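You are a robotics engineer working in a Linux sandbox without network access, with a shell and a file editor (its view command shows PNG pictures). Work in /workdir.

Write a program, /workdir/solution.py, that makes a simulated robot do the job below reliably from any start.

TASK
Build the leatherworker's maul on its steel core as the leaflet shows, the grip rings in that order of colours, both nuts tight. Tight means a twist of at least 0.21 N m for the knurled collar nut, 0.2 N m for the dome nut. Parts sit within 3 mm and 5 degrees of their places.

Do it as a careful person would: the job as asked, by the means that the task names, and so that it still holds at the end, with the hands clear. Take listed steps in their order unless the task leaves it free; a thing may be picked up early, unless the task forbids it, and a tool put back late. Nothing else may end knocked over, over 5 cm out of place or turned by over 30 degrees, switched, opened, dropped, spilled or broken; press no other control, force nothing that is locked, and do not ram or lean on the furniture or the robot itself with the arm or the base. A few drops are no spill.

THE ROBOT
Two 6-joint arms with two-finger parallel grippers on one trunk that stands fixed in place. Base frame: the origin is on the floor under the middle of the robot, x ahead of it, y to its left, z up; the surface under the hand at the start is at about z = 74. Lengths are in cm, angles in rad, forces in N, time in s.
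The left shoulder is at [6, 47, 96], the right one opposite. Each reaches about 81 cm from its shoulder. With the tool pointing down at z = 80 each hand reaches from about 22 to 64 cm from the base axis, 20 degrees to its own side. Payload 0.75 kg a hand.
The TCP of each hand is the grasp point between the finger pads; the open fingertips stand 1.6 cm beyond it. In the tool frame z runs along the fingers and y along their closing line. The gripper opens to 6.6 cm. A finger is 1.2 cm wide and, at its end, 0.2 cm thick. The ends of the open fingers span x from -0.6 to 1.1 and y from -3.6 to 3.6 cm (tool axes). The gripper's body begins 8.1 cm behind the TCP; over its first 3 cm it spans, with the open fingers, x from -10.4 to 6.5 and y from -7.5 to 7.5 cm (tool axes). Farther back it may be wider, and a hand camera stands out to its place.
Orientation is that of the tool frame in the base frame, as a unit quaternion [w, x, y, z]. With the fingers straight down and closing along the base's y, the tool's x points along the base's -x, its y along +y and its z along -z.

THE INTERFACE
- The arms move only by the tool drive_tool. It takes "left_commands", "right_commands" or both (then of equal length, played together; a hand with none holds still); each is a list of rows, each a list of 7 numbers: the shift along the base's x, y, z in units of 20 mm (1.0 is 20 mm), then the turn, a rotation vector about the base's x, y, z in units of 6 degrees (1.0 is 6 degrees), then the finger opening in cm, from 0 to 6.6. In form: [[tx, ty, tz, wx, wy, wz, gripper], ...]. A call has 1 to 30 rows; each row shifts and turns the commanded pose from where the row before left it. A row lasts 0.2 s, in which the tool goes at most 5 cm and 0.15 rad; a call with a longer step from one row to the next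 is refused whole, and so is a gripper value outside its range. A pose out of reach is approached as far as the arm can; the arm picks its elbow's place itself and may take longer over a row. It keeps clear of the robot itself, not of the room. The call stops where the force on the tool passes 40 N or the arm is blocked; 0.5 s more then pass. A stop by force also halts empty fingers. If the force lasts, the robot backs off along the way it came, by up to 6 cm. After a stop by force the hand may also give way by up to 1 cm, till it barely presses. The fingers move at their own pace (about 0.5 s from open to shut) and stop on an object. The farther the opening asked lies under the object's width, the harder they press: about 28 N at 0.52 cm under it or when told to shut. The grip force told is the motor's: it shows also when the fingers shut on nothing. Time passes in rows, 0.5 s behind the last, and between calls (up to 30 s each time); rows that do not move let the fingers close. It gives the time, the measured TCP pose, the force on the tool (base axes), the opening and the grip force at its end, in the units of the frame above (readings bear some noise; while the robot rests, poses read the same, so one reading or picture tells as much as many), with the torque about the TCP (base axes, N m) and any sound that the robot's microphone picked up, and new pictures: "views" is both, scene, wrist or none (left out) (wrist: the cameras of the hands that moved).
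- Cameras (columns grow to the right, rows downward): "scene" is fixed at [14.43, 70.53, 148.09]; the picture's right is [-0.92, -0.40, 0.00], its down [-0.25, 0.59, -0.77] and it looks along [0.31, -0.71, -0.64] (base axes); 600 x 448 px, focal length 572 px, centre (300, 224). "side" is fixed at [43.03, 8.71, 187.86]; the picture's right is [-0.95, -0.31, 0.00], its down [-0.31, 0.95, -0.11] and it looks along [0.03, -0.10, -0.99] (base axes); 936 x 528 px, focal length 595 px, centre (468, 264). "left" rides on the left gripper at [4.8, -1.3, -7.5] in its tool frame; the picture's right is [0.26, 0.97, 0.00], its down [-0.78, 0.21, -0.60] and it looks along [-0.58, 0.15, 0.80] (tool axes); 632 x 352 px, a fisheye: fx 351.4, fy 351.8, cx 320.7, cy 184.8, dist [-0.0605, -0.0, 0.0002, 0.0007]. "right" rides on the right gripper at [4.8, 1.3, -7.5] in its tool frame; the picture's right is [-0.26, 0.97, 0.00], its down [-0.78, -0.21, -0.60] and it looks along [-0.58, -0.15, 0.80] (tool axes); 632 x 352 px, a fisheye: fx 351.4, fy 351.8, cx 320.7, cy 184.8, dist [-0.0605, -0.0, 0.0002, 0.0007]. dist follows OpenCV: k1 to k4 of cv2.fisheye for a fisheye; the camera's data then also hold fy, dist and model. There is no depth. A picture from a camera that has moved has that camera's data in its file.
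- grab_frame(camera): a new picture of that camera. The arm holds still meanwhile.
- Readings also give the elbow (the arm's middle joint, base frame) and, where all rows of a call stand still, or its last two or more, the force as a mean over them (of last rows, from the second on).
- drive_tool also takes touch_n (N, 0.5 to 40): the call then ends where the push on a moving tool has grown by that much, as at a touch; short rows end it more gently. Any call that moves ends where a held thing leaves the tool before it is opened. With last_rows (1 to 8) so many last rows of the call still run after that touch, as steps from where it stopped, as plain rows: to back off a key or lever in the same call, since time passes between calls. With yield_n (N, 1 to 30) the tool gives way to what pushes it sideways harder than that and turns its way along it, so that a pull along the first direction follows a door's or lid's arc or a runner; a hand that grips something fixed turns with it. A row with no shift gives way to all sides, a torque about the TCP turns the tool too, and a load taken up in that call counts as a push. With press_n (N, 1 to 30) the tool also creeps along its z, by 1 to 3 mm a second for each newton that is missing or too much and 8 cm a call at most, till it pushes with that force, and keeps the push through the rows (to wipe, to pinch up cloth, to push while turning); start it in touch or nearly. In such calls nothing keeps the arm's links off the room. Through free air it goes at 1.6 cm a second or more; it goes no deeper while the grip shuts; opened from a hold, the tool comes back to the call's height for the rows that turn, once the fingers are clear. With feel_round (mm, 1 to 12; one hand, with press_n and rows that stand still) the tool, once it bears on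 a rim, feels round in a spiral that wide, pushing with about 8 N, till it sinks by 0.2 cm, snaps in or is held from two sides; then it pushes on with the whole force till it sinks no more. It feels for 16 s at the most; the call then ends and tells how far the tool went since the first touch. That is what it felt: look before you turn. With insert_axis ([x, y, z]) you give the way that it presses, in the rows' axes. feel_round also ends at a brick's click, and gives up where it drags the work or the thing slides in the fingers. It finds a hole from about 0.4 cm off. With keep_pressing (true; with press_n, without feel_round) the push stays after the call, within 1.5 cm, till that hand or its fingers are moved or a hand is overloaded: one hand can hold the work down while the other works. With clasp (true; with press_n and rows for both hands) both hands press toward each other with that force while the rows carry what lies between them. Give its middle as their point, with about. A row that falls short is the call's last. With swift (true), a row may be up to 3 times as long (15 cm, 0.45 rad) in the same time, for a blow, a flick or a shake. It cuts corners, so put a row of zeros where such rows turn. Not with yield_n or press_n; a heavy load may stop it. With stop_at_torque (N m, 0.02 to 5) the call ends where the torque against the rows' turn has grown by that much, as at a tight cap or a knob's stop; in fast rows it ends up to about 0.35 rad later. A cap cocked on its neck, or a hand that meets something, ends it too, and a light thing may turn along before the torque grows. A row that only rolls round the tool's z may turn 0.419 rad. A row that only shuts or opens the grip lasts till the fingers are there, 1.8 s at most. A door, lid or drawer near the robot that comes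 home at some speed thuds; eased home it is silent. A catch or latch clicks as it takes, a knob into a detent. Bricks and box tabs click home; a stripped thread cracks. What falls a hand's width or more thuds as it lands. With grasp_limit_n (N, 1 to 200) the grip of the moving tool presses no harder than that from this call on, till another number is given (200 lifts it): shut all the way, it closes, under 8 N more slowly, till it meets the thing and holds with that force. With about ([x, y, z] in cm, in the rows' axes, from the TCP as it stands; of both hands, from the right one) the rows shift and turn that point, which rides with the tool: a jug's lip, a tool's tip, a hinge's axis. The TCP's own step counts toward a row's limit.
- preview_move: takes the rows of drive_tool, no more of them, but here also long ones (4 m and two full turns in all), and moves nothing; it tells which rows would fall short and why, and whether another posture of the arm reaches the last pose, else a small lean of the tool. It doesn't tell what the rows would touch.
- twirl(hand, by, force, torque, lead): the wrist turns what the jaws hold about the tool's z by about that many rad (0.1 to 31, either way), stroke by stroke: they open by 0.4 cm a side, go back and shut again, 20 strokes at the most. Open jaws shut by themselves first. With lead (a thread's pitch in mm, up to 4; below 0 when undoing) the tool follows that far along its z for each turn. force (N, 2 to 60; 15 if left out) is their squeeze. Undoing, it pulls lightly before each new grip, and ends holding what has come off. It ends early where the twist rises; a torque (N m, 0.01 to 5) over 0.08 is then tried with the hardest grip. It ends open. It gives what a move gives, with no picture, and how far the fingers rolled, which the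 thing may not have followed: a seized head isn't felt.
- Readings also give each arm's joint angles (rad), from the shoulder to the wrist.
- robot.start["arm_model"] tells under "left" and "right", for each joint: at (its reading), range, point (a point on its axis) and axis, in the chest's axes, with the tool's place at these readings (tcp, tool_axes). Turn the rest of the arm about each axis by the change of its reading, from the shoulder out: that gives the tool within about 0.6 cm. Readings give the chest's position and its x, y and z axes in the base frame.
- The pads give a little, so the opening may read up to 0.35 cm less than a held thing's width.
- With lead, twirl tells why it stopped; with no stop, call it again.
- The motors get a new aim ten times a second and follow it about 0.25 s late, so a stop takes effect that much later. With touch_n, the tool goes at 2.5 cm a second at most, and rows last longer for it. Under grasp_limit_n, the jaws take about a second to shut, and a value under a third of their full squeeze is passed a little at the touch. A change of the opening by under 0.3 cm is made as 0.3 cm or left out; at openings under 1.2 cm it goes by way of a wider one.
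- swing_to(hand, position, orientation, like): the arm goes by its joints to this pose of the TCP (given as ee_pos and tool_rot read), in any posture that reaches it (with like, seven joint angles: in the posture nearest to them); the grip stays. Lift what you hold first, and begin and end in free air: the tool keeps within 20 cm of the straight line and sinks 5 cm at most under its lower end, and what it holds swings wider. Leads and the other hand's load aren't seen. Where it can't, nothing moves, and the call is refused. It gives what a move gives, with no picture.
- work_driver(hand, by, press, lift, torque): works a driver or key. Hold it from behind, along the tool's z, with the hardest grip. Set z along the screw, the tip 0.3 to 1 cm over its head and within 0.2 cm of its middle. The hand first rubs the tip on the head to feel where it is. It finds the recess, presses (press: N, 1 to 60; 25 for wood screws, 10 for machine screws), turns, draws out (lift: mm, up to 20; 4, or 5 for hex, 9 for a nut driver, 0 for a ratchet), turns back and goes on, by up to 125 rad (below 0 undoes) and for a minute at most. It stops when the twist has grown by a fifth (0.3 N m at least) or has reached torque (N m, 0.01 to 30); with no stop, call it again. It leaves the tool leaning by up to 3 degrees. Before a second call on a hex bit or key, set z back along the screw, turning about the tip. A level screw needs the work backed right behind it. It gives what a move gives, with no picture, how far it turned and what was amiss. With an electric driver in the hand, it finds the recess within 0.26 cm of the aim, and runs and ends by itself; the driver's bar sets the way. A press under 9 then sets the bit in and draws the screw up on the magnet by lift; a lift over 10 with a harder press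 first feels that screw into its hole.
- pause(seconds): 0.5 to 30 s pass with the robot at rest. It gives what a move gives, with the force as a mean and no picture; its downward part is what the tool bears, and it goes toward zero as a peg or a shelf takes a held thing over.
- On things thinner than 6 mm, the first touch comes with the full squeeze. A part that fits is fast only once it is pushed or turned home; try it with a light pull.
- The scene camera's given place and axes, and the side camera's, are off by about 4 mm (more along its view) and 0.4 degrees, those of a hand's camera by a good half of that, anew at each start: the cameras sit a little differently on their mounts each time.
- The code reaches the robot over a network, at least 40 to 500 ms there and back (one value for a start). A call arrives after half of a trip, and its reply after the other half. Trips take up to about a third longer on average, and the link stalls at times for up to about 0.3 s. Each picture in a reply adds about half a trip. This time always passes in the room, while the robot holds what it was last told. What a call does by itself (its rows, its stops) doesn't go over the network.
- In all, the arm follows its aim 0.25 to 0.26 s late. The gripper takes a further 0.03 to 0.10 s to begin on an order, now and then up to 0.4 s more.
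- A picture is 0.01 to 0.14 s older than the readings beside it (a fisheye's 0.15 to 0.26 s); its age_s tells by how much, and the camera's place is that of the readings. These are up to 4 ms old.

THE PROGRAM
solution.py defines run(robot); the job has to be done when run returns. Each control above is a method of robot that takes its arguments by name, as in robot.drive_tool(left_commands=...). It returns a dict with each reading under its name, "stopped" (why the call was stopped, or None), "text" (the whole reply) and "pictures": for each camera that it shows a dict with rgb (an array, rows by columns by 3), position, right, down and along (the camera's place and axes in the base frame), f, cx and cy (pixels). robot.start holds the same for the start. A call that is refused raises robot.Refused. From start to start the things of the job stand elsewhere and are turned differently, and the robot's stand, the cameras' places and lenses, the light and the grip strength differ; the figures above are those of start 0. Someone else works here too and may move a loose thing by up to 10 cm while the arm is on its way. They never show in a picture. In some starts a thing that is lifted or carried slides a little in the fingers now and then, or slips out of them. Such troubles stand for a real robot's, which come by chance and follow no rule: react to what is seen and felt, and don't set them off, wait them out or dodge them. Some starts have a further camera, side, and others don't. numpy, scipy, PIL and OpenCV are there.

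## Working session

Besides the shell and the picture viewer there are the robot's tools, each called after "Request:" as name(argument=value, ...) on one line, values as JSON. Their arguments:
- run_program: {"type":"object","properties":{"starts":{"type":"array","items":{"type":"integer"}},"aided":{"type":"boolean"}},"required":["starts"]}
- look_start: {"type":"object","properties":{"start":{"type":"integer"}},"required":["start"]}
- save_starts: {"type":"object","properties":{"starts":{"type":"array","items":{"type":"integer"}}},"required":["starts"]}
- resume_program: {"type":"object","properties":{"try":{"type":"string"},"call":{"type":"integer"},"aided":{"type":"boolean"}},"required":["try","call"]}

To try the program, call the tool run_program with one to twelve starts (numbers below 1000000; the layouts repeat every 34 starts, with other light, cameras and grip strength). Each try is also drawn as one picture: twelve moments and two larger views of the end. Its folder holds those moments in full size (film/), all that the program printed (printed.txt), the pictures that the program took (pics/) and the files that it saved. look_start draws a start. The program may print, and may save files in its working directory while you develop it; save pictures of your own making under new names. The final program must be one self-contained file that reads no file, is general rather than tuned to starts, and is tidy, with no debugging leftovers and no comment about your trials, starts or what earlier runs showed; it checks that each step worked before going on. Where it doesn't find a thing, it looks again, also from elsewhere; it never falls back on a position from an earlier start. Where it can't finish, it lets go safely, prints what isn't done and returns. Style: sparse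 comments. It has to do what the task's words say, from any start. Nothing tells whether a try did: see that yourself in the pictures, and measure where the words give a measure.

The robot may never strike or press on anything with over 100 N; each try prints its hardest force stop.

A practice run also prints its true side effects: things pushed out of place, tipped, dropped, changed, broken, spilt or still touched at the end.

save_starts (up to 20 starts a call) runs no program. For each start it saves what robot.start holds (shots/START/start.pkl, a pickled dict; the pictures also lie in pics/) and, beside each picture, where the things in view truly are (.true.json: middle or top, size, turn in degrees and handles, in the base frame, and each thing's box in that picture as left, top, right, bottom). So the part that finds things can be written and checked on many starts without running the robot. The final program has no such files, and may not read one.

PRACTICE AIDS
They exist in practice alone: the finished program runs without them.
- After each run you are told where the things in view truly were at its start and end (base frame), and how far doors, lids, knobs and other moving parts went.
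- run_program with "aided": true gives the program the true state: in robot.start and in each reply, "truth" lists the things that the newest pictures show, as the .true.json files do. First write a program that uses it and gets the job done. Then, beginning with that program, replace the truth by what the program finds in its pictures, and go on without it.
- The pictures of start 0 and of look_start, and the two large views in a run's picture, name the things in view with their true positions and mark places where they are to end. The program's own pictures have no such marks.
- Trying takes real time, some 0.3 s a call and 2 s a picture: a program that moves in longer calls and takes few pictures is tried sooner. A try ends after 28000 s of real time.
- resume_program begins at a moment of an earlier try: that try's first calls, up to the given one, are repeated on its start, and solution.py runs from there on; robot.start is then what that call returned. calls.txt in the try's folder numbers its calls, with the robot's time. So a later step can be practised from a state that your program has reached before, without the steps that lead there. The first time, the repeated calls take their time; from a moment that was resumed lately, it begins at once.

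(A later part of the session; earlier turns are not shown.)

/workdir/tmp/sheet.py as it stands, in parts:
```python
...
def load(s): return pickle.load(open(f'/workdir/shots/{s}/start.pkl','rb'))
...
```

View /workdir/tmp/a.png

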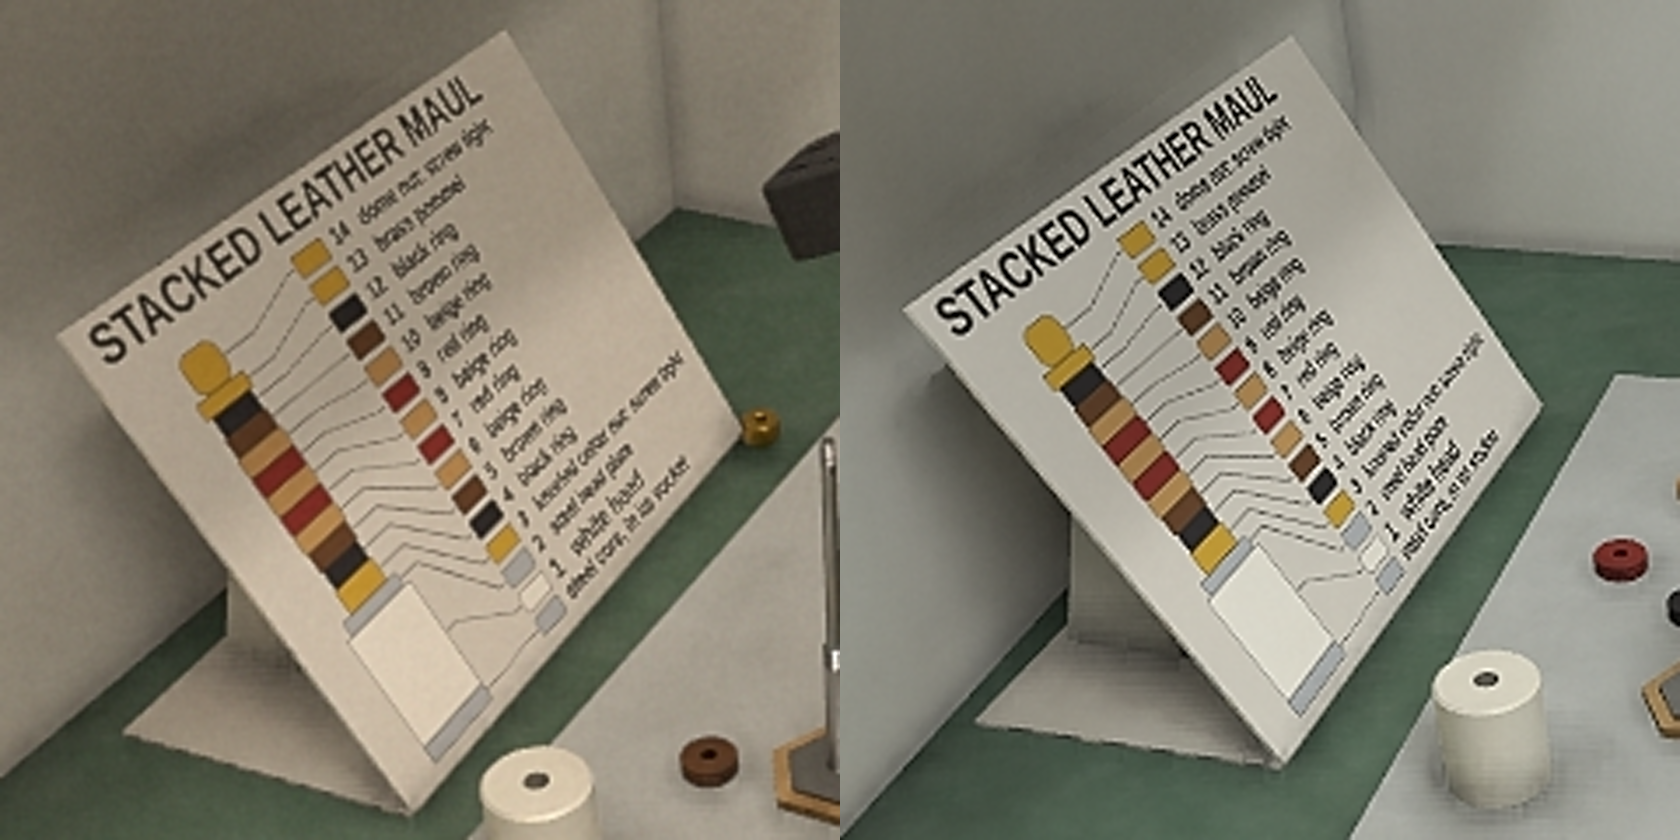

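```bash
cd /workdir; cat > tmp/tab.py <<'E'
import json,glob
def things(s):
    out={}
    for f in glob.glob(f'/workdir/shots/{s}/pics/*.true.json'):
        for t in json.load(open(f))['things']:
            out[(t['name'],tuple(t['centre']))]=t
    return list(out.values())
if __name__=='__main__':
  import numpy as np
  for s in range(16,34):
    T=things(s)
    core=[t for t in T if t['name']=='maul core'][0]; b=[t for t in T if t['name']=='maul board']
    print(s,len(T),'core',core['centre'],core['yaw'],core['foot_top_z'],'board',[(x['centre'],x['yaw']) for x in b], 'rings',sorted(t['size'][0] for t in T if 'ring' in t['name']))
    for t in T:
        if t['name'] in('maul core','maul board'): continue
        if t['tilt']>2 or t['foot_top_z'][0]<75 : print('     ',t['name'],t['centre'],'tilt',t['tilt'],t['foot_top_z'])
  names=set()
  for s in range(34):
    for t in things(s): names.add((t['name'],tuple(t['size'])))
  print(sorted(names))
  for s in range(34):
    T=[t for t in things(s) if t['name'] not in ('maul board',)]
    P=np.array([t['centre'][:2] for t in T]);R=np.array([t['size'][0]/2 for t in T])
    D=np.linalg.norm(P[:,None]-P[None],axis=2)-R[:,None]-R[None]+np.eye(len(P))*99
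    i,j=np.unravel_index(D.argmin(),D.shape)
    reach=np.minimum(np.linalg.norm(P-[6,47],axis=1),np.linalg.norm(P-[6,-47],axis=1))
    print(s,'gap %.1f'%D.min(),T[i]['name'],'/',T[j]['name'],'reach max %.0f'%reach.max(),T[reach.argmax()]['name'],P[reach.argmax()], 'x',P[:,0].min(),P[:,0].max(),'y',P[:,1].min(),P[:,1].max())
E
python3 tmp/tab.py
```

```text
16 16 core [51.0, -3.5, 86.0] -90.0 [75.2, 96.8] board [] rings [3.0, 3.0, 3.2, 3.2, 3.4, 3.4, 3.4, 3.4, 3.4]
      head plate [38.2, 11.0, 75.3] tilt 25 [73.7, 76.8]
      leather grip ring [32.6, 27.6, 74.5] tilt 0 [74.0, 75.1]
      knurled collar nut [37.4, 4.1, 75.6] tilt 90 [73.8, 77.4]Traceback (most recent call last):
  File "/workdir/tmp/tab.py", line 16, in <module>
    if t['tilt']>2 or t['foot_top_z'][0]<75 : print('     ',t['name'],t['centre'],'tilt',t['tilt'],t['foot_top_z'])
       ~^^^^^^^^
KeyError: 'tilt'
```

View /workdir/tmp/scene12.png

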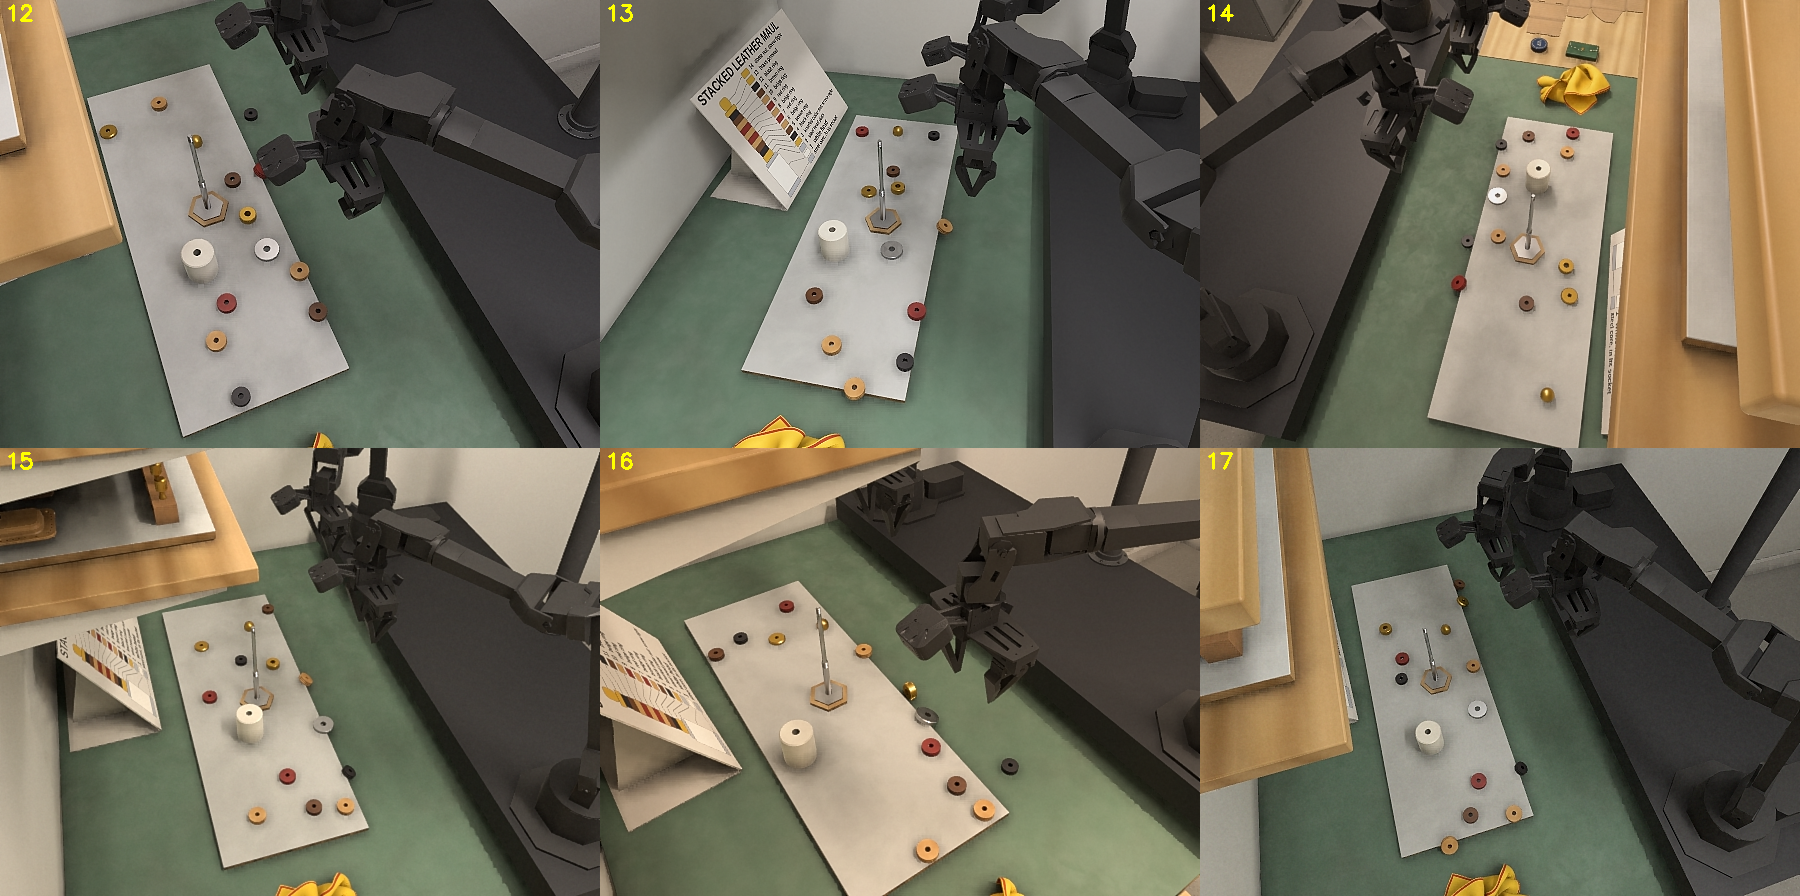

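View /workdir/tmp/scene24.png

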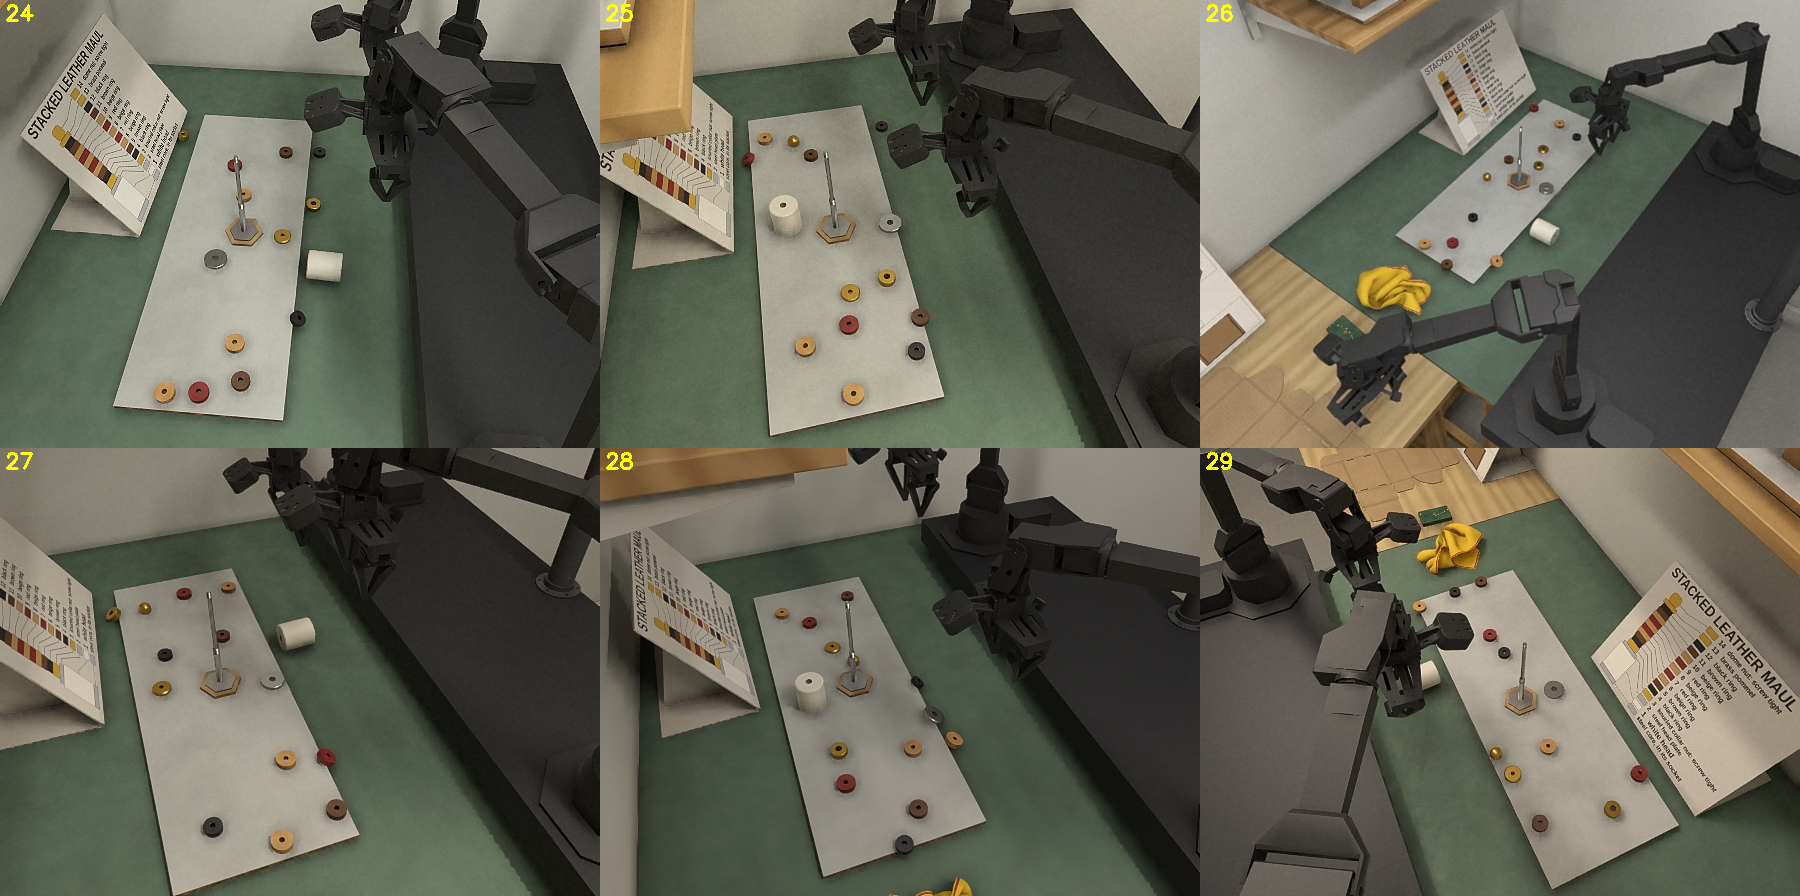

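```bash
cd /workdir; cat > tmp/tab.py <<'E'
import json,glob
def things(s):
    out={}
    for f in glob.glob(f'/workdir/shots/{s}/pics/*.true.json'):
        for t in json.load(open(f))['things']:
            if 'centre' in t and 'tilt' in t: out[(t['name'],tuple(t['centre']))]=t
    return list(out.values())
if __name__=='__main__':
  import numpy as np
  for s in range(16,34):
    T=things(s)
    core=[t for t in T if t['name']=='maul core'][0]; b=[t for t in T if t['name']=='maul board']
    print(s,len(T),'core',core['centre'],'board',[(x['centre'],x['yaw']) for x in b], end=' ')
    for t in T:
        if t['name'] in('maul core','maul board'): continue
        if t['tilt']>2: print('|',t['name'].split()[-2:],t['centre'],t['tilt'],end=' ')
    print()
  names=set()
  for s in range(34):
    for t in things(s): names.add((t['name'],tuple(t['size'])))
  print(sorted(names))
  for s in range(34):
    T=[t for t in things(s) if t['name'] not in ('maul board',)]
    P=np.array([t['centre'][:2] for t in T]);R=np.array([t['size'][0]/2 for t in T])
    D=np.linalg.norm(P[:,None]-P[None],axis=2)-R[:,None]-R[None]+np.eye(len(P))*99
    i,j=np.unravel_index(D.argmin(),D.shape)
    reach=np.minimum(np.linalg.norm(P-[6,47],axis=1),np.linalg.norm(P-[6,-47],axis=1))
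    print(s,'gap %.1f'%D.min(),T[i]['name'][-8:],'/',T[j]['name'][-8:],'reach %.0f'%reach.max(),T[reach.argmax()]['name'][-8:],P[reach.argmax()], 'x',P[:,0].min(),P[:,0].max(),'y',P[:,1].min(),P[:,1].max())
  for t in json.load(open('/workdir/shots/16/pics/000_scene.true.json'))['things']:
    if 'tilt' not in t: print(t)
E
python3 tmp/tab.py
python3 -c "
import pickle,cv2,numpy as np
def load(s): return pickle.load(open(f'/workdir/shots/{s}/start.pkl','rb'))
a=load(13)['pictures']['scene']['rgb'][0:220,70:270]
b=load(28)['pictures']['scene']['rgb'][60:280,0:200]
c=load(24)['pictures']['scene']['rgb'][10:230,0:200]
cv2.imwrite('tmp/a.png',np.hstack([cv2.resize(x,None,fx=3,fy=3,interpolation=cv2.INTER_CUBIC) for x in (a,b,c)])[:,:,::-1])
"
```

```text
16 15 core [51.0, -3.5, 86.0] board [] | ['head', 'plate'] [38.2, 11.0, 75.3] 25 | ['collar', 'nut'] [37.4, 4.1, 75.6] 90 
17 16 core [51.0, -3.5, 86.0] board [([53.0, -3.5, 74.9], -90.0)] | ['grip', 'ring'] [57.2, 35.1, 75.5] 39 | ['grip', 'ring'] [37.6, -32.8, 75.1] 24 | ['grip', 'ring'] [38.3, 24.1, 75.3] 39 | ['brass', 'pommel'] [38.2, -26.3, 75.2] 33 
18 16 core [51.0, -23.5, 86.0] board [([53.0, -23.5, 74.9], -90.0)] | ['head', 'plate'] [38.4, -13.7, 75.4] 27 | ['grip', 'ring'] [38.4, 0.4, 75.5] 39 
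19 16 core [51.0, -3.5, 86.0] board [([53.0, -3.5, 74.9], -90.0)] | ['grip', 'ring'] [67.5, -31.9, 75.5] 39 | ['collar', 'nut'] [37.4, -28.1, 75.3] 25 
20 16 core [51.0, -13.5, 86.0] board [([53.0, -13.5, 74.9], -90.0)] | ['grip', 'ring'] [38.3, -27.7, 75.3] 35 
21 16 core [51.0, -13.5, 86.0] board [([53.0, -13.5, 74.9], -90.0)] 
22 16 core [51.0, -3.5, 86.0] board [([53.0, -3.5, 74.9], -90.0)] | ['head', 'plate'] [38.7, -5.8, 75.5] 30 | ['grip', 'ring'] [37.5, 18.0, 75.1] 24 | ['brass', 'pommel'] [38.6, -19.2, 75.4] 45 | ['dome', 'nut'] [71.3, -27.3, 75.0] 180 
23 16 core [51.0, -3.5, 86.0] board [([53.0, -3.5, 74.9], -90.0)] | ['head', 'plate'] [38.2, -12.7, 75.3] 24 | ['grip', 'ring'] [68.5, -26.9, 75.1] 23 | ['grip', 'ring'] [50.0, 35.1, 75.4] 37 | ['collar', 'nut'] [37.4, 1.7, 75.6] 90 
24 16 core [51.0, -3.5, 86.0] board [([53.0, -3.5, 74.9], -90.0)] | ['maul', 'head'] [33.9, 4.6, 76.8] 90 | ['grip', 'ring'] [38.2, 15.9, 75.3] 36 | ['dome', 'nut'] [70.5, -32.6, 75.0] 180 
25 16 core [51.0, -3.5, 86.0] board [([53.0, -3.5, 74.9], -90.0)] | ['grip', 'ring'] [67.5, -27.6, 75.5] 41 Traceback (most recent call last):
  File "/workdir/tmp/tab.py", line 12, in <module>
    core=[t for t in T if t['name']=='maul core'][0]; b=[t for t in T if t['name']=='maul board']
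         ~~~~~~~~~~~~~~~~~~~~~~~~~~~~~~~~~~~~~~~~^^^
IndexError: list index out of range
```

View /workdir/tmp/a.png

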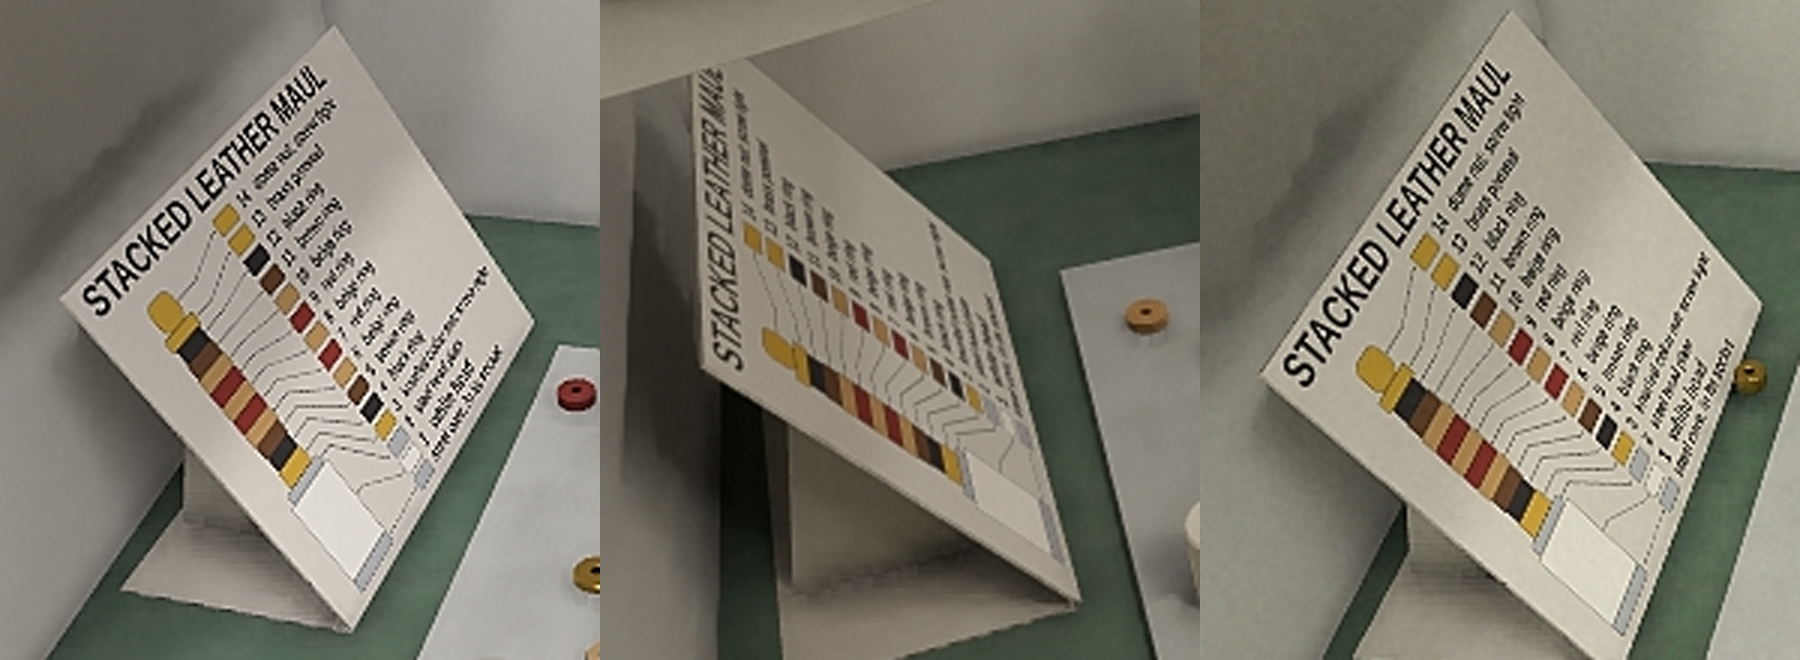

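```bash
cd /workdir; cat > tmp/tab.py <<'E'
import json,glob
def things(s):
    out={}
    for f in glob.glob(f'/workdir/shots/{s}/pics/*.true.json'):
        for t in json.load(open(f))['things']:
            if 'centre' in t and 'tilt' in t: out[(t['name'],tuple(t['centre']))]=t
    return list(out.values())
if __name__=='__main__':
  import numpy as np
  for s in range(26,34):
    T=things(s)
    core=[t['centre'] for t in T if t['name']=='maul core']; b=[t for t in T if t['name']=='maul board']
    print(s,len(T),'core',core,'board',[(x['centre'],x['yaw']) for x in b], end=' ')
    for t in T:
        if t['name'] in('maul core','maul board'): continue
        if t['tilt']>2: print('|',t['name'].split()[-1],t['centre'],t['tilt'],end=' ')
    print()
  names=set()
  for s in range(34):
    for t in things(s): names.add((t['name'],tuple(t['size'])))
  print(sorted(names))
  for s in range(34):
    T=[t for t in things(s) if t['name'] not in ('maul board',)]
    P=np.array([t['centre'][:2] for t in T]);R=np.array([t['size'][0]/2 for t in T])
    D=np.linalg.norm(P[:,None]-P[None],axis=2)-R[:,None]-R[None]+np.eye(len(P))*99
    i,j=np.unravel_index(D.argmin(),D.shape)
    reach=np.minimum(np.linalg.norm(P-[6,47],axis=1),np.linalg.norm(P-[6,-47],axis=1))
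    print(s,'gap %.1f'%D.min(),T[i]['name'][-8:],'/',T[j]['name'][-8:],'reach %.0f'%reach.max(),T[reach.argmax()]['name'][-8:],P[reach.argmax()], 'x',P[:,0].min(),P[:,0].max(),'y',P[:,1].min(),P[:,1].max())
  for t in json.load(open('/workdir/shots/16/pics/000_scene.true.json'))['things']:
    if 'tilt' not in t: print(t)
E
python3 tmp/tab.py
```

```text
26 14 core [] board [] | head [38.0, 4.6, 76.8] 90 | ring [43.4, 20.1, 75.4] 37 
27 16 core [[51.0, -3.5, 86.0]] board [([53.0, -3.5, 74.9], -90.0)] | head [33.2, -11.0, 76.8] 90 | ring [38.4, 19.6, 75.5] 39 | nut [67.9, -32.0, 75.4] 34 
28 16 core [[51.0, -13.5, 86.0]] board [([53.0, -13.5, 74.9], -90.0)] | plate [38.6, 0.3, 75.4] 29 | ring [38.4, -9.3, 75.4] 44 | ring [37.3, 7.2, 75.1] 22 
29 16 core [[51.0, -3.5, 86.0]] board [([53.0, -3.5, 74.9], -90.0)] | head [32.8, 10.6, 76.8] 90 
30 16 core [[51.0, -13.5, 86.0]] board [([53.0, -13.5, 74.9], -90.0)] | ring [44.4, 25.0, 75.5] 41 
31 16 core [[51.0, -8.5, 86.0]] board [([53.0, -8.5, 74.9], -90.0)] 
32 16 core [[51.0, -3.5, 86.0]] board [([53.0, -3.5, 74.9], -90.0)] | ring [48.8, 35.0, 75.5] 42 
33 16 core [[51.0, -8.5, 86.0]] board [([53.0, -8.5, 74.9], -90.0)] | ring [38.5, 22.7, 75.5] 45 
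[('brass pommel', (3.6, 3.6, 0.9)), ('dome nut', (2.6, 2.6, 2.1)), ('head plate', (4.6, 4.6, 0.8)), ('knurled collar nut', (3.2, 3.2, 1.4)), ('leather grip ring', (3.0, 3.0, 1.1)), ('leather grip ring', (3.2, 3.2, 1.1)), ('leather grip ring', (3.4, 3.4, 1.1)), ('maul board', (76.0, 28.0, 1.9)), ('maul core', (5.2, 6.0, 21.6)), ('maul head', (5.6, 5.6, 6.6))]
0 gap 2.9 rip ring / aul core reach 69 rip ring [57.8 -1.4] x 32.3 71.2 y -34.2 31.8
1 gap 3.5 rip ring / s pommel reach 69 rip ring [59.3 -2.7] x 34.4 59.6 y -39.1 30.1
2 gap 3.0 rip ring / rip ring reach 63 aul core [51.  -3.5] x 35.0 61.6 y -31.9 33.4
3 gap 3.2 rip ring / rip ring reach 65 aul head [55.9 -4.6] x 34.9 62.7 y -45.4 20.4
4 gap 2.6 rip ring / rip ring reach 69 rip ring [61.2 -5.7] x 33.5 67.9 y -28.3 35.0
5 gap 2.1 aul core / s pommel reach 69 aul head [61.9  6.5] x 39.1 65.9 y -34.4 32.6
6 gap 2.8 llar nut / aul core reach 67 llar nut [57.9 -4.4] x 38.6 57.9 y -35.4 33.7
7 gap 3.5 rip ring / rip ring reach 70 s pommel [59.9 -1.6] x 40.0 64.9 y -44.9 24.4
8 gap 3.0 rip ring / llar nut reach 66 rip ring [59.2  7.3] x 38.3 67.6 y -45.3 22.3
9 gap 2.4 rip ring / rip ring reach 68 rip ring [62.4 -9.6] x 43.4 71.1 y -44.4 25.0
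10 gap 1.8 rip ring / rip ring reach 69 aul head [60.8 -5.2] x 35.2 60.8 y -37.6 23.0
11 gap 2.6 rip ring / dome nut reach 64 rip ring [ 60.3 -13.2] x 39.7 61.0 y -44.1 22.7
12 gap 2.8 rip ring / rip ring reach 67 aul head [55.8 -1.6] x 35.2 64.6 y -43.2 22.3
13 gap 2.9 rip ring / llar nut reach 66 aul head [58.7  6.5] x 37.9 63.3 y -35.3 34.3
14 gap 2.8 aul core / rip ring reach 62 llar nut [ 60.  -16.2] x 37.5 61.6 y -43.2 21.6
15 gap 2.8 rip ring / rip ring reach 68 rip ring [61.1 -7.1] x 38.2 61.1 y -34.2 29.2
16 gap 2.8 rip ring / rip ring reach 69 aul head [61.8  6.2] x 32.6 65.0 y -32.9 32.8
17 gap 2.7 rip ring / rip ring reach 67 rip ring [59.1 -6.3] x 37.6 60.2 y -32.8 35.1
18 gap 2.8 rip ring / rip ring reach 62 llar nut [ 61.3 -18.1] x 38.4 63.6 y -54.4 13.0
19 gap 2.3 rip ring / rip ring reach 70 s pommel [59.6  1.9] x 37.4 67.5 y -31.9 33.7
20 gap 2.6 llar nut / aul head reach 65 aul head [54.5 -4.1] x 38.3 59.4 y -42.9 21.3
21 gap 2.5 llar nut / aul core reach 70 aul head [62.  -4.6] x 37.1 64.6 y -41.0 21.5
22 gap 2.7 aul head / rip ring reach 69 rip ring [59.4  3.2] x 37.5 71.3 y -28.9 31.5
23 gap 2.6 aul core / rip ring reach 70 aul head [59.3  1.1] x 37.4 68.5 y -33.6 35.1
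24 gap 2.2 rip ring / rip ring reach 66 dome nut [ 70.5 -32.6] x 33.9 70.5 y -32.6 31.8
25 gap 3.1 rip ring / s pommel reach 68 aul head [60.4 -6.4] x 35.6 67.5 y -33.3 31.2
26 gap 4.3 rip ring / rip ring reach 73 dome nut [64.5 -3.6] x 38.0 71.6 y -39.7 29.1
27 gap 3.5 rip ring / rip ring reach 69 s pommel [61.8 -5.6] x 33.2 67.9 y -34.0 32.0
28 gap 2.5 aul core / dome nut reach 69 llar nut [58.7  2.7] x 37.3 61.2 y -43.2 24.1
29 gap 2.6 s pommel / dome nut reach 68 ad plate [59.1 -4.3] x 32.8 65.5 y -33.6 33.4
30 gap 3.0 rip ring / rip ring reach 65 aul head [53.9 -3. ] x 39.1 65.8 y -45.1 25.0
31 gap 2.4 aul core / ad plate reach 69 aul head [61.3 -5. ] x 40.5 66.9 y -40.4 29.3
32 gap 2.2 rip ring / aul core reach 64 rip ring [52.6  2.6] x 39.2 59.8 y -26.0 35.0
33 gap 3.0 rip ring / dome nut reach 61 llar nut [ 66.1 -35.4] x 38.5 66.1 y -38.5 28.1
{'name': 'duster', 'centre': [54.5, 48.6, 75.9], 'corners': [[44.4, 50.0, 75.1], [47.8, 41.7, 75.6], [64.8, 50.6, 75.2], [57.5, 56.7, 76.4]], 'top_z': 79.9, 'own_corners': [[48.0, 41.7, 74.2], [44.4, 50.0, 75.1], [61.9, 48.8, 74.1], [58.1, 40.1, 74.1]], 'lies_open': 0.24, 'box': [390, 429, 424, 448]}
```

```bash
cd /workdir; pip list 2>/dev/null | head -40; which gcc g++ cc; cat > tmp/pnp0.py <<'E'
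import pickle,json,numpy as np,cv2
from scipy.spatial.transform import Rotation as Ro
from scipy.optimize import least_squares
np.set_printoptions(precision=2,suppress=True,linewidth=150)
def proj(p,R,c,P):
    q=(P-c)@R
    if p.get('model')=='fisheye':
        r=np.hypot(q[:,0],q[:,1]);th=np.arctan2(r,q[:,2]);k=p['dist']
        d=th*(1+k[0]*th**2+k[1]*th**4+k[2]*th**6+k[3]*th**8)/r
        return np.c_[p['cx']+p['f']*d*q[:,0],p['cy']+p['fy']*d*q[:,1]]
    return np.c_[p['cx']+p['f']*q[:,0]/q[:,2],p['cy']+p['f']*q[:,1]/q[:,2]]
for s in range(0,34,2):
    d=pickle.load(open(f'shots/{s}/start.pkl','rb'))
    for cam in ('left','right','scene'):
        p=d['pictures'][cam];T=json.load(open(f'shots/{s}/pics/000_{cam}.true.json'))['things']
        H,W=p['rgb'].shape[:2]
        T=[t for t in T if any(k in t['name'] for k in('ring','nut','plate','pommel')) and 'box' in t and t['box'][0]>0 and t['box'][1]>0 and t['box'][2]<W and t['box'][3]<H]
        if len(T)<5: continue
        P=np.array([t['centre'] for t in T]);U=np.array([[(t['box'][0]+t['box'][2])/2-.5,(t['box'][1]+t['box'][3])/2-.5] for t in T])
        R=np.c_[p['right'],p['down'],p['along']];c=p['position']
        f=lambda x:np.r_[(proj(p,Ro.from_rotvec(x[:3]).as_matrix()@R,c+x[3:],P)-U).ravel(),x[3:]*.3]
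        r=least_squares(f,np.zeros(6),loss='cauchy',f_scale=1)
        out=''
        if cam!='scene':
            tcp=np.array(d[cam+'_ee_pos']); out=c+r.x[3:]+Ro.from_rotvec(r.x[:3]).apply(tcp-c)-tcp
        print(s,cam,len(T),'rot',np.degrees(r.x[:3]),'dc',r.x[3:],'res %.1f'%np.median(abs(r.fun)),'tcp',out)
for s in (1,9,26):
    d=pickle.load(open(f'shots/{s}/start.pkl','rb'))
    print(d['arm_model']['right']['point'][:2],[ (d['pictures'][c]['f'],d['pictures'][c]['cx'],d['pictures'][c]['dist']) for c in('left','right')])
print([t for t in json.load(open('shots/26/pics/000_scene.true.json'))['things'] if 'maul' in t['name']])
E
python3 tmp/pnp0.py
```

```text
0 left 10 rot [-0.32 -0.89  1.52] dc [-0.02 -0.05 -0.25] res 0.2 tcp [ 0.06  0.03 -0.19]
0 right 8 rot [-1.98 -1.68  0.63] dc [ 0.62  0.21 -0.07] res 0.2 tcp [0.86 0.01 0.13]
0 scene 13 rot [-0.06  0.24  0.04] dc [ 0.6  -0.48 -0.34] res 0.1 tcp 
2 left 7 rot [2.4  0.9  2.43] dc [ 0.53 -0.12 -0.38] res 0.1 tcp [ 0.35  0.39 -0.39]
2 right 11 rot [0.67 1.26 0.73] dc [ 0.16 -0.04  0.17] res 0.2 tcp [0.01 0.1  0.06]
2 scene 13 rot [ 0.22 -0.22  0.05] dc [0.26 0.19 0.32] res 0.1 tcp 
4 left 9 rot [ 0.23 -2.24  4.64] dc [-0.2  -0.54 -0.3 ] res 0.2 tcp [-0.02 -0.12 -0.11]
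4 right 8 rot [ 0.15  0.03 -0.71] dc [0.02 0.52 0.7 ] res 0.2 tcp [-0.    0.48  0.69]
4 scene 11 rot [ 0.56 -0.22 -0.11] dc [-0.06  0.01 -0.02] res 0.1 tcp 
6 left 7 rot [-0.44  0.33 -4.04] dc [-0.03  0.35 -0.16] res 0.3 tcp [ 0.01 -0.05 -0.2 ]
6 right 10 rot [ 2.48 -1.74  2.31] dc [-0.42  0.64  0.49] res 0.3 tcp [-0.15  1.16  0.59]
6 scene 13 rot [ 0.2  -0.13 -0.24] dc [-0.14  0.03  0.16] res 0.2 tcp 
8 left 8 rot [ 4.52  0.16 -4.66] dc [0.5  1.02 0.1 ] res 0.2 tcp [0.6  1.23 0.21]
8 right 11 rot [ 2.19  2.37 -3.59] dc [-0.07 -0.67  0.5 ] res 0.2 tcp [-0.47 -0.67  0.26]
8 scene 13 rot [ 0.08 -0.08 -0.25] dc [-0.01 -0.92 -1.24] res 0.1 tcp 
10 left 9 rot [ 0.19 -2.14 -1.57] dc [-0.44 -0.37 -0.09] res 0.2 tcp [-0.12 -0.47  0.1 ]
10 right 10 rot [-1.02  0.99  2.51] dc [ 0.46 -0.24  0.2 ] res 0.4 tcp [ 0.38 -0.18  0.14]
10 scene 13 rot [ 0.18 -0.28 -0.24] dc [ 0.06  0.52 -0.15] res 0.1 tcp 
12 left 10 rot [-1.1  -2.18 -0.35] dc [-0.37  0.33 -0.36] res 0.2 tcp [-0.08  0.16 -0.2 ]
12 right 9 rot [-2.25 -1.84 -0.2 ] dc [ 0.15  0.2  -0.49] res 0.1 tcp [ 0.39 -0.11 -0.28]
12 scene 13 rot [ 0.09 -0.19  0.02] dc [-0.25  0.02 -0.58] res 0.1 tcp 
14 left 8 rot [ 2.3  -0.7   2.32] dc [ 0.47 -0.43 -0.54] res 0.2 tcp [ 0.5   0.07 -0.42]
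14 right 11 rot [-2.44 -2.11 -1.96] dc [ 0.53  0.61 -0.45] res 0.2 tcp [ 0.75  0.14 -0.21]
14 scene 13 rot [ 0.07  0.15 -0.07] dc [ 0.41  0.55 -0.9 ] res 0.1 tcp 
16 right 9 rot [-0.83  1.21  2.74] dc [ 0.8  -0.31  0.61] res 0.2 tcp [ 0.7  -0.2   0.53]
16 scene 13 rot [-0.    0.67 -0.06] dc [-0.01 -0.03 -0.69] res 0.1 tcp 
18 left 8 rot [-0.31  2.    2.49] dc [-0.23 -0.09  0.07] res 0.2 tcp [-0.56  0.07 -0.1 ]
18 right 11 rot [-0.95  0.5   2.87] dc [-0.08 -0.21  0.03] res 0.2 tcp [-0.08 -0.09  0.01]
18 scene 11 rot [-0.19 -0.48  0.08] dc [-0.31 -0.26 -0.57] res 0.2 tcp 
20 left 10 rot [ 0.49 -2.36 -0.72] dc [-0.14 -0.27 -0.46] res 0.3 tcp [ 0.19 -0.27 -0.25]
20 right 8 rot [ 0.42 -1.72  1.2 ] dc [-0.11 -0.38 -0.81] res 0.1 tcp [ 0.14 -0.22 -0.68]
20 scene 13 rot [ 0.07  0.07 -0.09] dc [ 0.53  0.08 -0.29] res 0.2 tcp 
22 left 11 rot [ 1.01  0.83 -2.83] dc [ 0.63  0.27 -0.25] res 0.3 tcp [ 0.58  0.18 -0.29]
22 right 8 rot [0.09 1.97 1.74] dc [ 0.19 -0.15  0.65] res 0.3 tcp [-0.04  0.    0.49]
22 scene 13 rot [-0.09  0.29 -0.27] dc [ 0.51  0.01 -0.59] res 0.2 tcp 
24 left 9 rot [-2.57  1.03  0.63] dc [-0.38 -0.58  0.33] res 0.1 tcp [-0.53 -0.87  0.2 ]
24 right 10 rot [-1.08 -1.23 -1.2 ] dc [0.1  0.64 0.44] res 0.3 tcp [0.22 0.4  0.57]
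24 scene 13 rot [ 0.22  0.76 -0.52] dc [ 0.44 -0.76  0.04] res 0.1 tcp 
26 right 9 rot [ 4.68  1.12 -0.06] dc [-0.37 -0.45  0.5 ] res 0.2 tcp [-0.52  0.16  0.32]
26 scene 13 rot [-0.07  0.18  0.14] dc [ 0.13 -0.1  -0.44] res 0.1 tcp 
28 left 9 rot [-0.34 -0.21 -0.23] dc [-0.26  0.54 -0.27] res 0.2 tcp [-0.22  0.48 -0.26]
28 right 10 rot [-0.13  0.74  4.21] dc [ 0.13 -0.79  0.43] res 0.2 tcp [ 0.13 -0.46  0.37]
28 scene 13 rot [ 0.18 -0.23  0.05] dc [ 0.18 -0.59 -0.58] res 0.1 tcp 
30 left 7 rot [ 0.38 -0.18 -0.67] dc [-0.48  0.67 -0.23] res 0.1 tcp [-0.44  0.67 -0.2 ]
30 right 7 rot [ 0.7  -1.24 -0.89] dc [-0.15  0.27 -0.16] res 0.2 tcp [-0.01  0.29 -0.07]
30 scene 13 rot [0.03 0.18 0.12] dc [ 0.2  -0.26 -0.34] res 0.1 tcp 
32 left 11 rot [-1.66 -0.25  3.39] dc [-0.02  0.23 -0.19] res 0.1 tcp [-0.07  0.29 -0.21]
32 right 7 rot [ 0.93  0.04 -1.18] dc [-0.19 -0.08 -0.24] res 0.2 tcp [-0.23 -0.05 -0.26]
32 scene 13 rot [ 0.38 -0.5  -0.49] dc [-0.47 -0.62 -0.52] res 0.2 tcp 
[[6.0, -47.0, -4.81], [6.0, -47.0, 0.0]] [(351.4, 320.7, array([-0.06, -0.  ,  0.  ,  0.  ])), (351.4, 320.7, array([-0.06, -0.  ,  0.  ,  0.  ]))]
[[6.0, -47.0, -4.81], [6.0, -47.0, 0.0]] [(351.4, 320.7, array([-0.06, -0.  ,  0.  ,  0.  ])), (351.4, 320.7, array([-0.06, -0.  ,  0.  ,  0.  ]))]
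[[6.0, -47.0, -4.81], [6.0, -47.0, 0.0]] [(351.4, 320.7, array([-0.06, -0.  ,  0.  ,  0.  ])), (351.4, 320.7, array([-0.06, -0.  ,  0.  ,  0.  ]))]
[{'name': 'maul head', 'centre': [38.0, 4.6, 76.8], 'size': [5.6, 5.6, 6.6], 'yaw': -88.0, 'tilt': 90, 'foot_top_z': [73.0, 80.5], 'box': [330, 218, 360, 246]}]which: no gcc in (/usr/local/sbin:/usr/local/bin:/usr/sbin:/usr/bin:/sbin:/bin)
which: no g++ in (/usr/local/sbin:/usr/local/bin:/usr/sbin:/usr/bin:/sbin:/bin)
which: no cc in (/usr/local/sbin:/usr/local/bin:/usr/sbin:/usr/bin:/sbin:/bin)
```

```bash
cd /workdir; mkdir -p src; cat > src/kin.py <<'E'
import numpy as np
import cv2
from scipy.spatial.transform import Rotation

UP = np.array([0.0, 0.0, 1.0])


def unit(v):
    v = np.asarray(v, float)
    return v / max(np.linalg.norm(v), 1e-12)


def rot(v):
    return cv2.Rodrigues(np.asarray(v, float))[0]


def rotvec(R):
    return Rotation.from_matrix(R).as_rotvec()


def rz(a):
    c, s = np.cos(a), np.sin(a)
    return np.array([[c, -s, 0], [s, c, 0], [0, 0, 1.0]])


def ry(a):
    c, s = np.cos(a), np.sin(a)
    return np.array([[c, 0, s], [0, 1.0, 0], [-s, 0, c]])


def tool(yaw, tilt):
    """Tool axes with a level closing line, the fingers leaning by tilt toward the heading yaw."""
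    return rz(yaw) @ ry(np.pi - tilt)


def wrap(a):
    return (a + np.pi) % (2 * np.pi) - np.pi
E
cat > tmp/exp1.py <<'E'
import pickle
LOG=[]
class H:
    def __init__(s,robot): s.r=robot; s.last=robot.start
    def pose(s,h):
        q=s.last[h+'_tool_rot']; return np.array(s.last[h+'_ee_pos']),Rotation.from_quat([*q[1:],q[0]]).as_matrix()
    def drive(s,h,rows,**k):
        s.last=s.r.drive_tool(**{h+'_commands':[list(map(float,r)) for r in rows]},**k); LOG.append((h,rows,k,s.last)); return s.last
    def go(s,h,p,R,g,views=None,still=2):
        p0,R0=s.pose(h); d=np.array(p)-p0; w=rotvec(R@R0.T)
        n=int(max(1,np.ceil(np.linalg.norm(d)/2.5),np.ceil(np.linalg.norm(w)/.12)))
        rows=[[*(d/n/2),*(np.degrees(w)/6/n),g]]*n+[[0]*6+[g]]*still
        s.drive(h,rows,**({'views':views} if views else {}))
        p1,R1=s.pose(h); print(h,'go',np.round(p,2),'err',np.round(p1-p,2),np.round(np.degrees(rotvec(R1@R.T)),2),s.last['stopped'],s.last[h+'_force'],s.last['clock'])
def run(robot):
    h=H(robot); rad=np.radians
    T=robot.start['truth']
    core=np.array([t for t in T if t['name']=='maul core'][0]['centre'])
    h.go('right',[36,-22,98],tool(rad(40),rad(20)),6.6)
    print(h.last['text']); print(h.last.keys())
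    for i in range(3):
        h.drive('right',[[0]*6+[6.6]]*2); print('still',h.pose('right')[0])
    for d in [.05]*8+[-.05]*12:
        h.drive('right',[[d,0,0,0,0,0,6.6]]); print('x',d*2,h.pose('right')[0],h.last['right_force'])
    for d in [.05]*8+[-.05]*12:
        h.drive('right',[[0,0,d,0,0,0,6.6]]); print('z',d*2,h.pose('right')[0],h.last['right_force'])
    for z in (99,92,85):
        h.go('right',[core[0]-3,core[1]-3,z],tool(rad(45),rad(45)),6.6,'both' if z==92 else 'wrist')
    h.go('right',[40,-16,92],tool(rad(45),rad(35)),6.6)
    for t in T:
        if t['name'] in('knurled collar nut','brass pommel','dome nut'):
            c=np.array(t['centre']); yaw=np.arctan2(c[1]+47,c[0]-6)
            h.go('right',c+[-2,0,12],tool(yaw,rad(30)),6.6)
            h.go('right',c+[-2,0,4],tool(yaw,rad(30)),6.6,'wrist')
            h.go('right',c+[-2,0,12],tool(yaw,rad(30)),6.6)
    h.go('right',[40,-25,95],tool(rad(30),rad(30)),6.6)
    h.go('right',[40,-25,95],tool(rad(30),rad(30)),3.0,'wrist')
    h.go('right',[40,-25,95],tool(rad(30),rad(30)),0.0,'wrist')
    for t in T:
        if t['name'] in('head plate','maul head'):
            c=np.array(t['centre']); yaw=np.arctan2(c[1]-47,c[0]-6)
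            h.go('left',c+[-3,3,14],tool(yaw,rad(35)),6.6)
            h.go('left',c+[-3,3,6],tool(yaw,rad(35)),6.6,'wrist')
            h.go('left',c+[-3,3,14],tool(yaw,rad(35)),6.6)
    r=robot.grab_frame(camera='scene'); print(r.keys(), r['text'])
    pickle.dump(LOG,open('log.pkl','wb'))
E
cat src/kin.py tmp/exp1.py > solution.py
```

```text
(no output)
```

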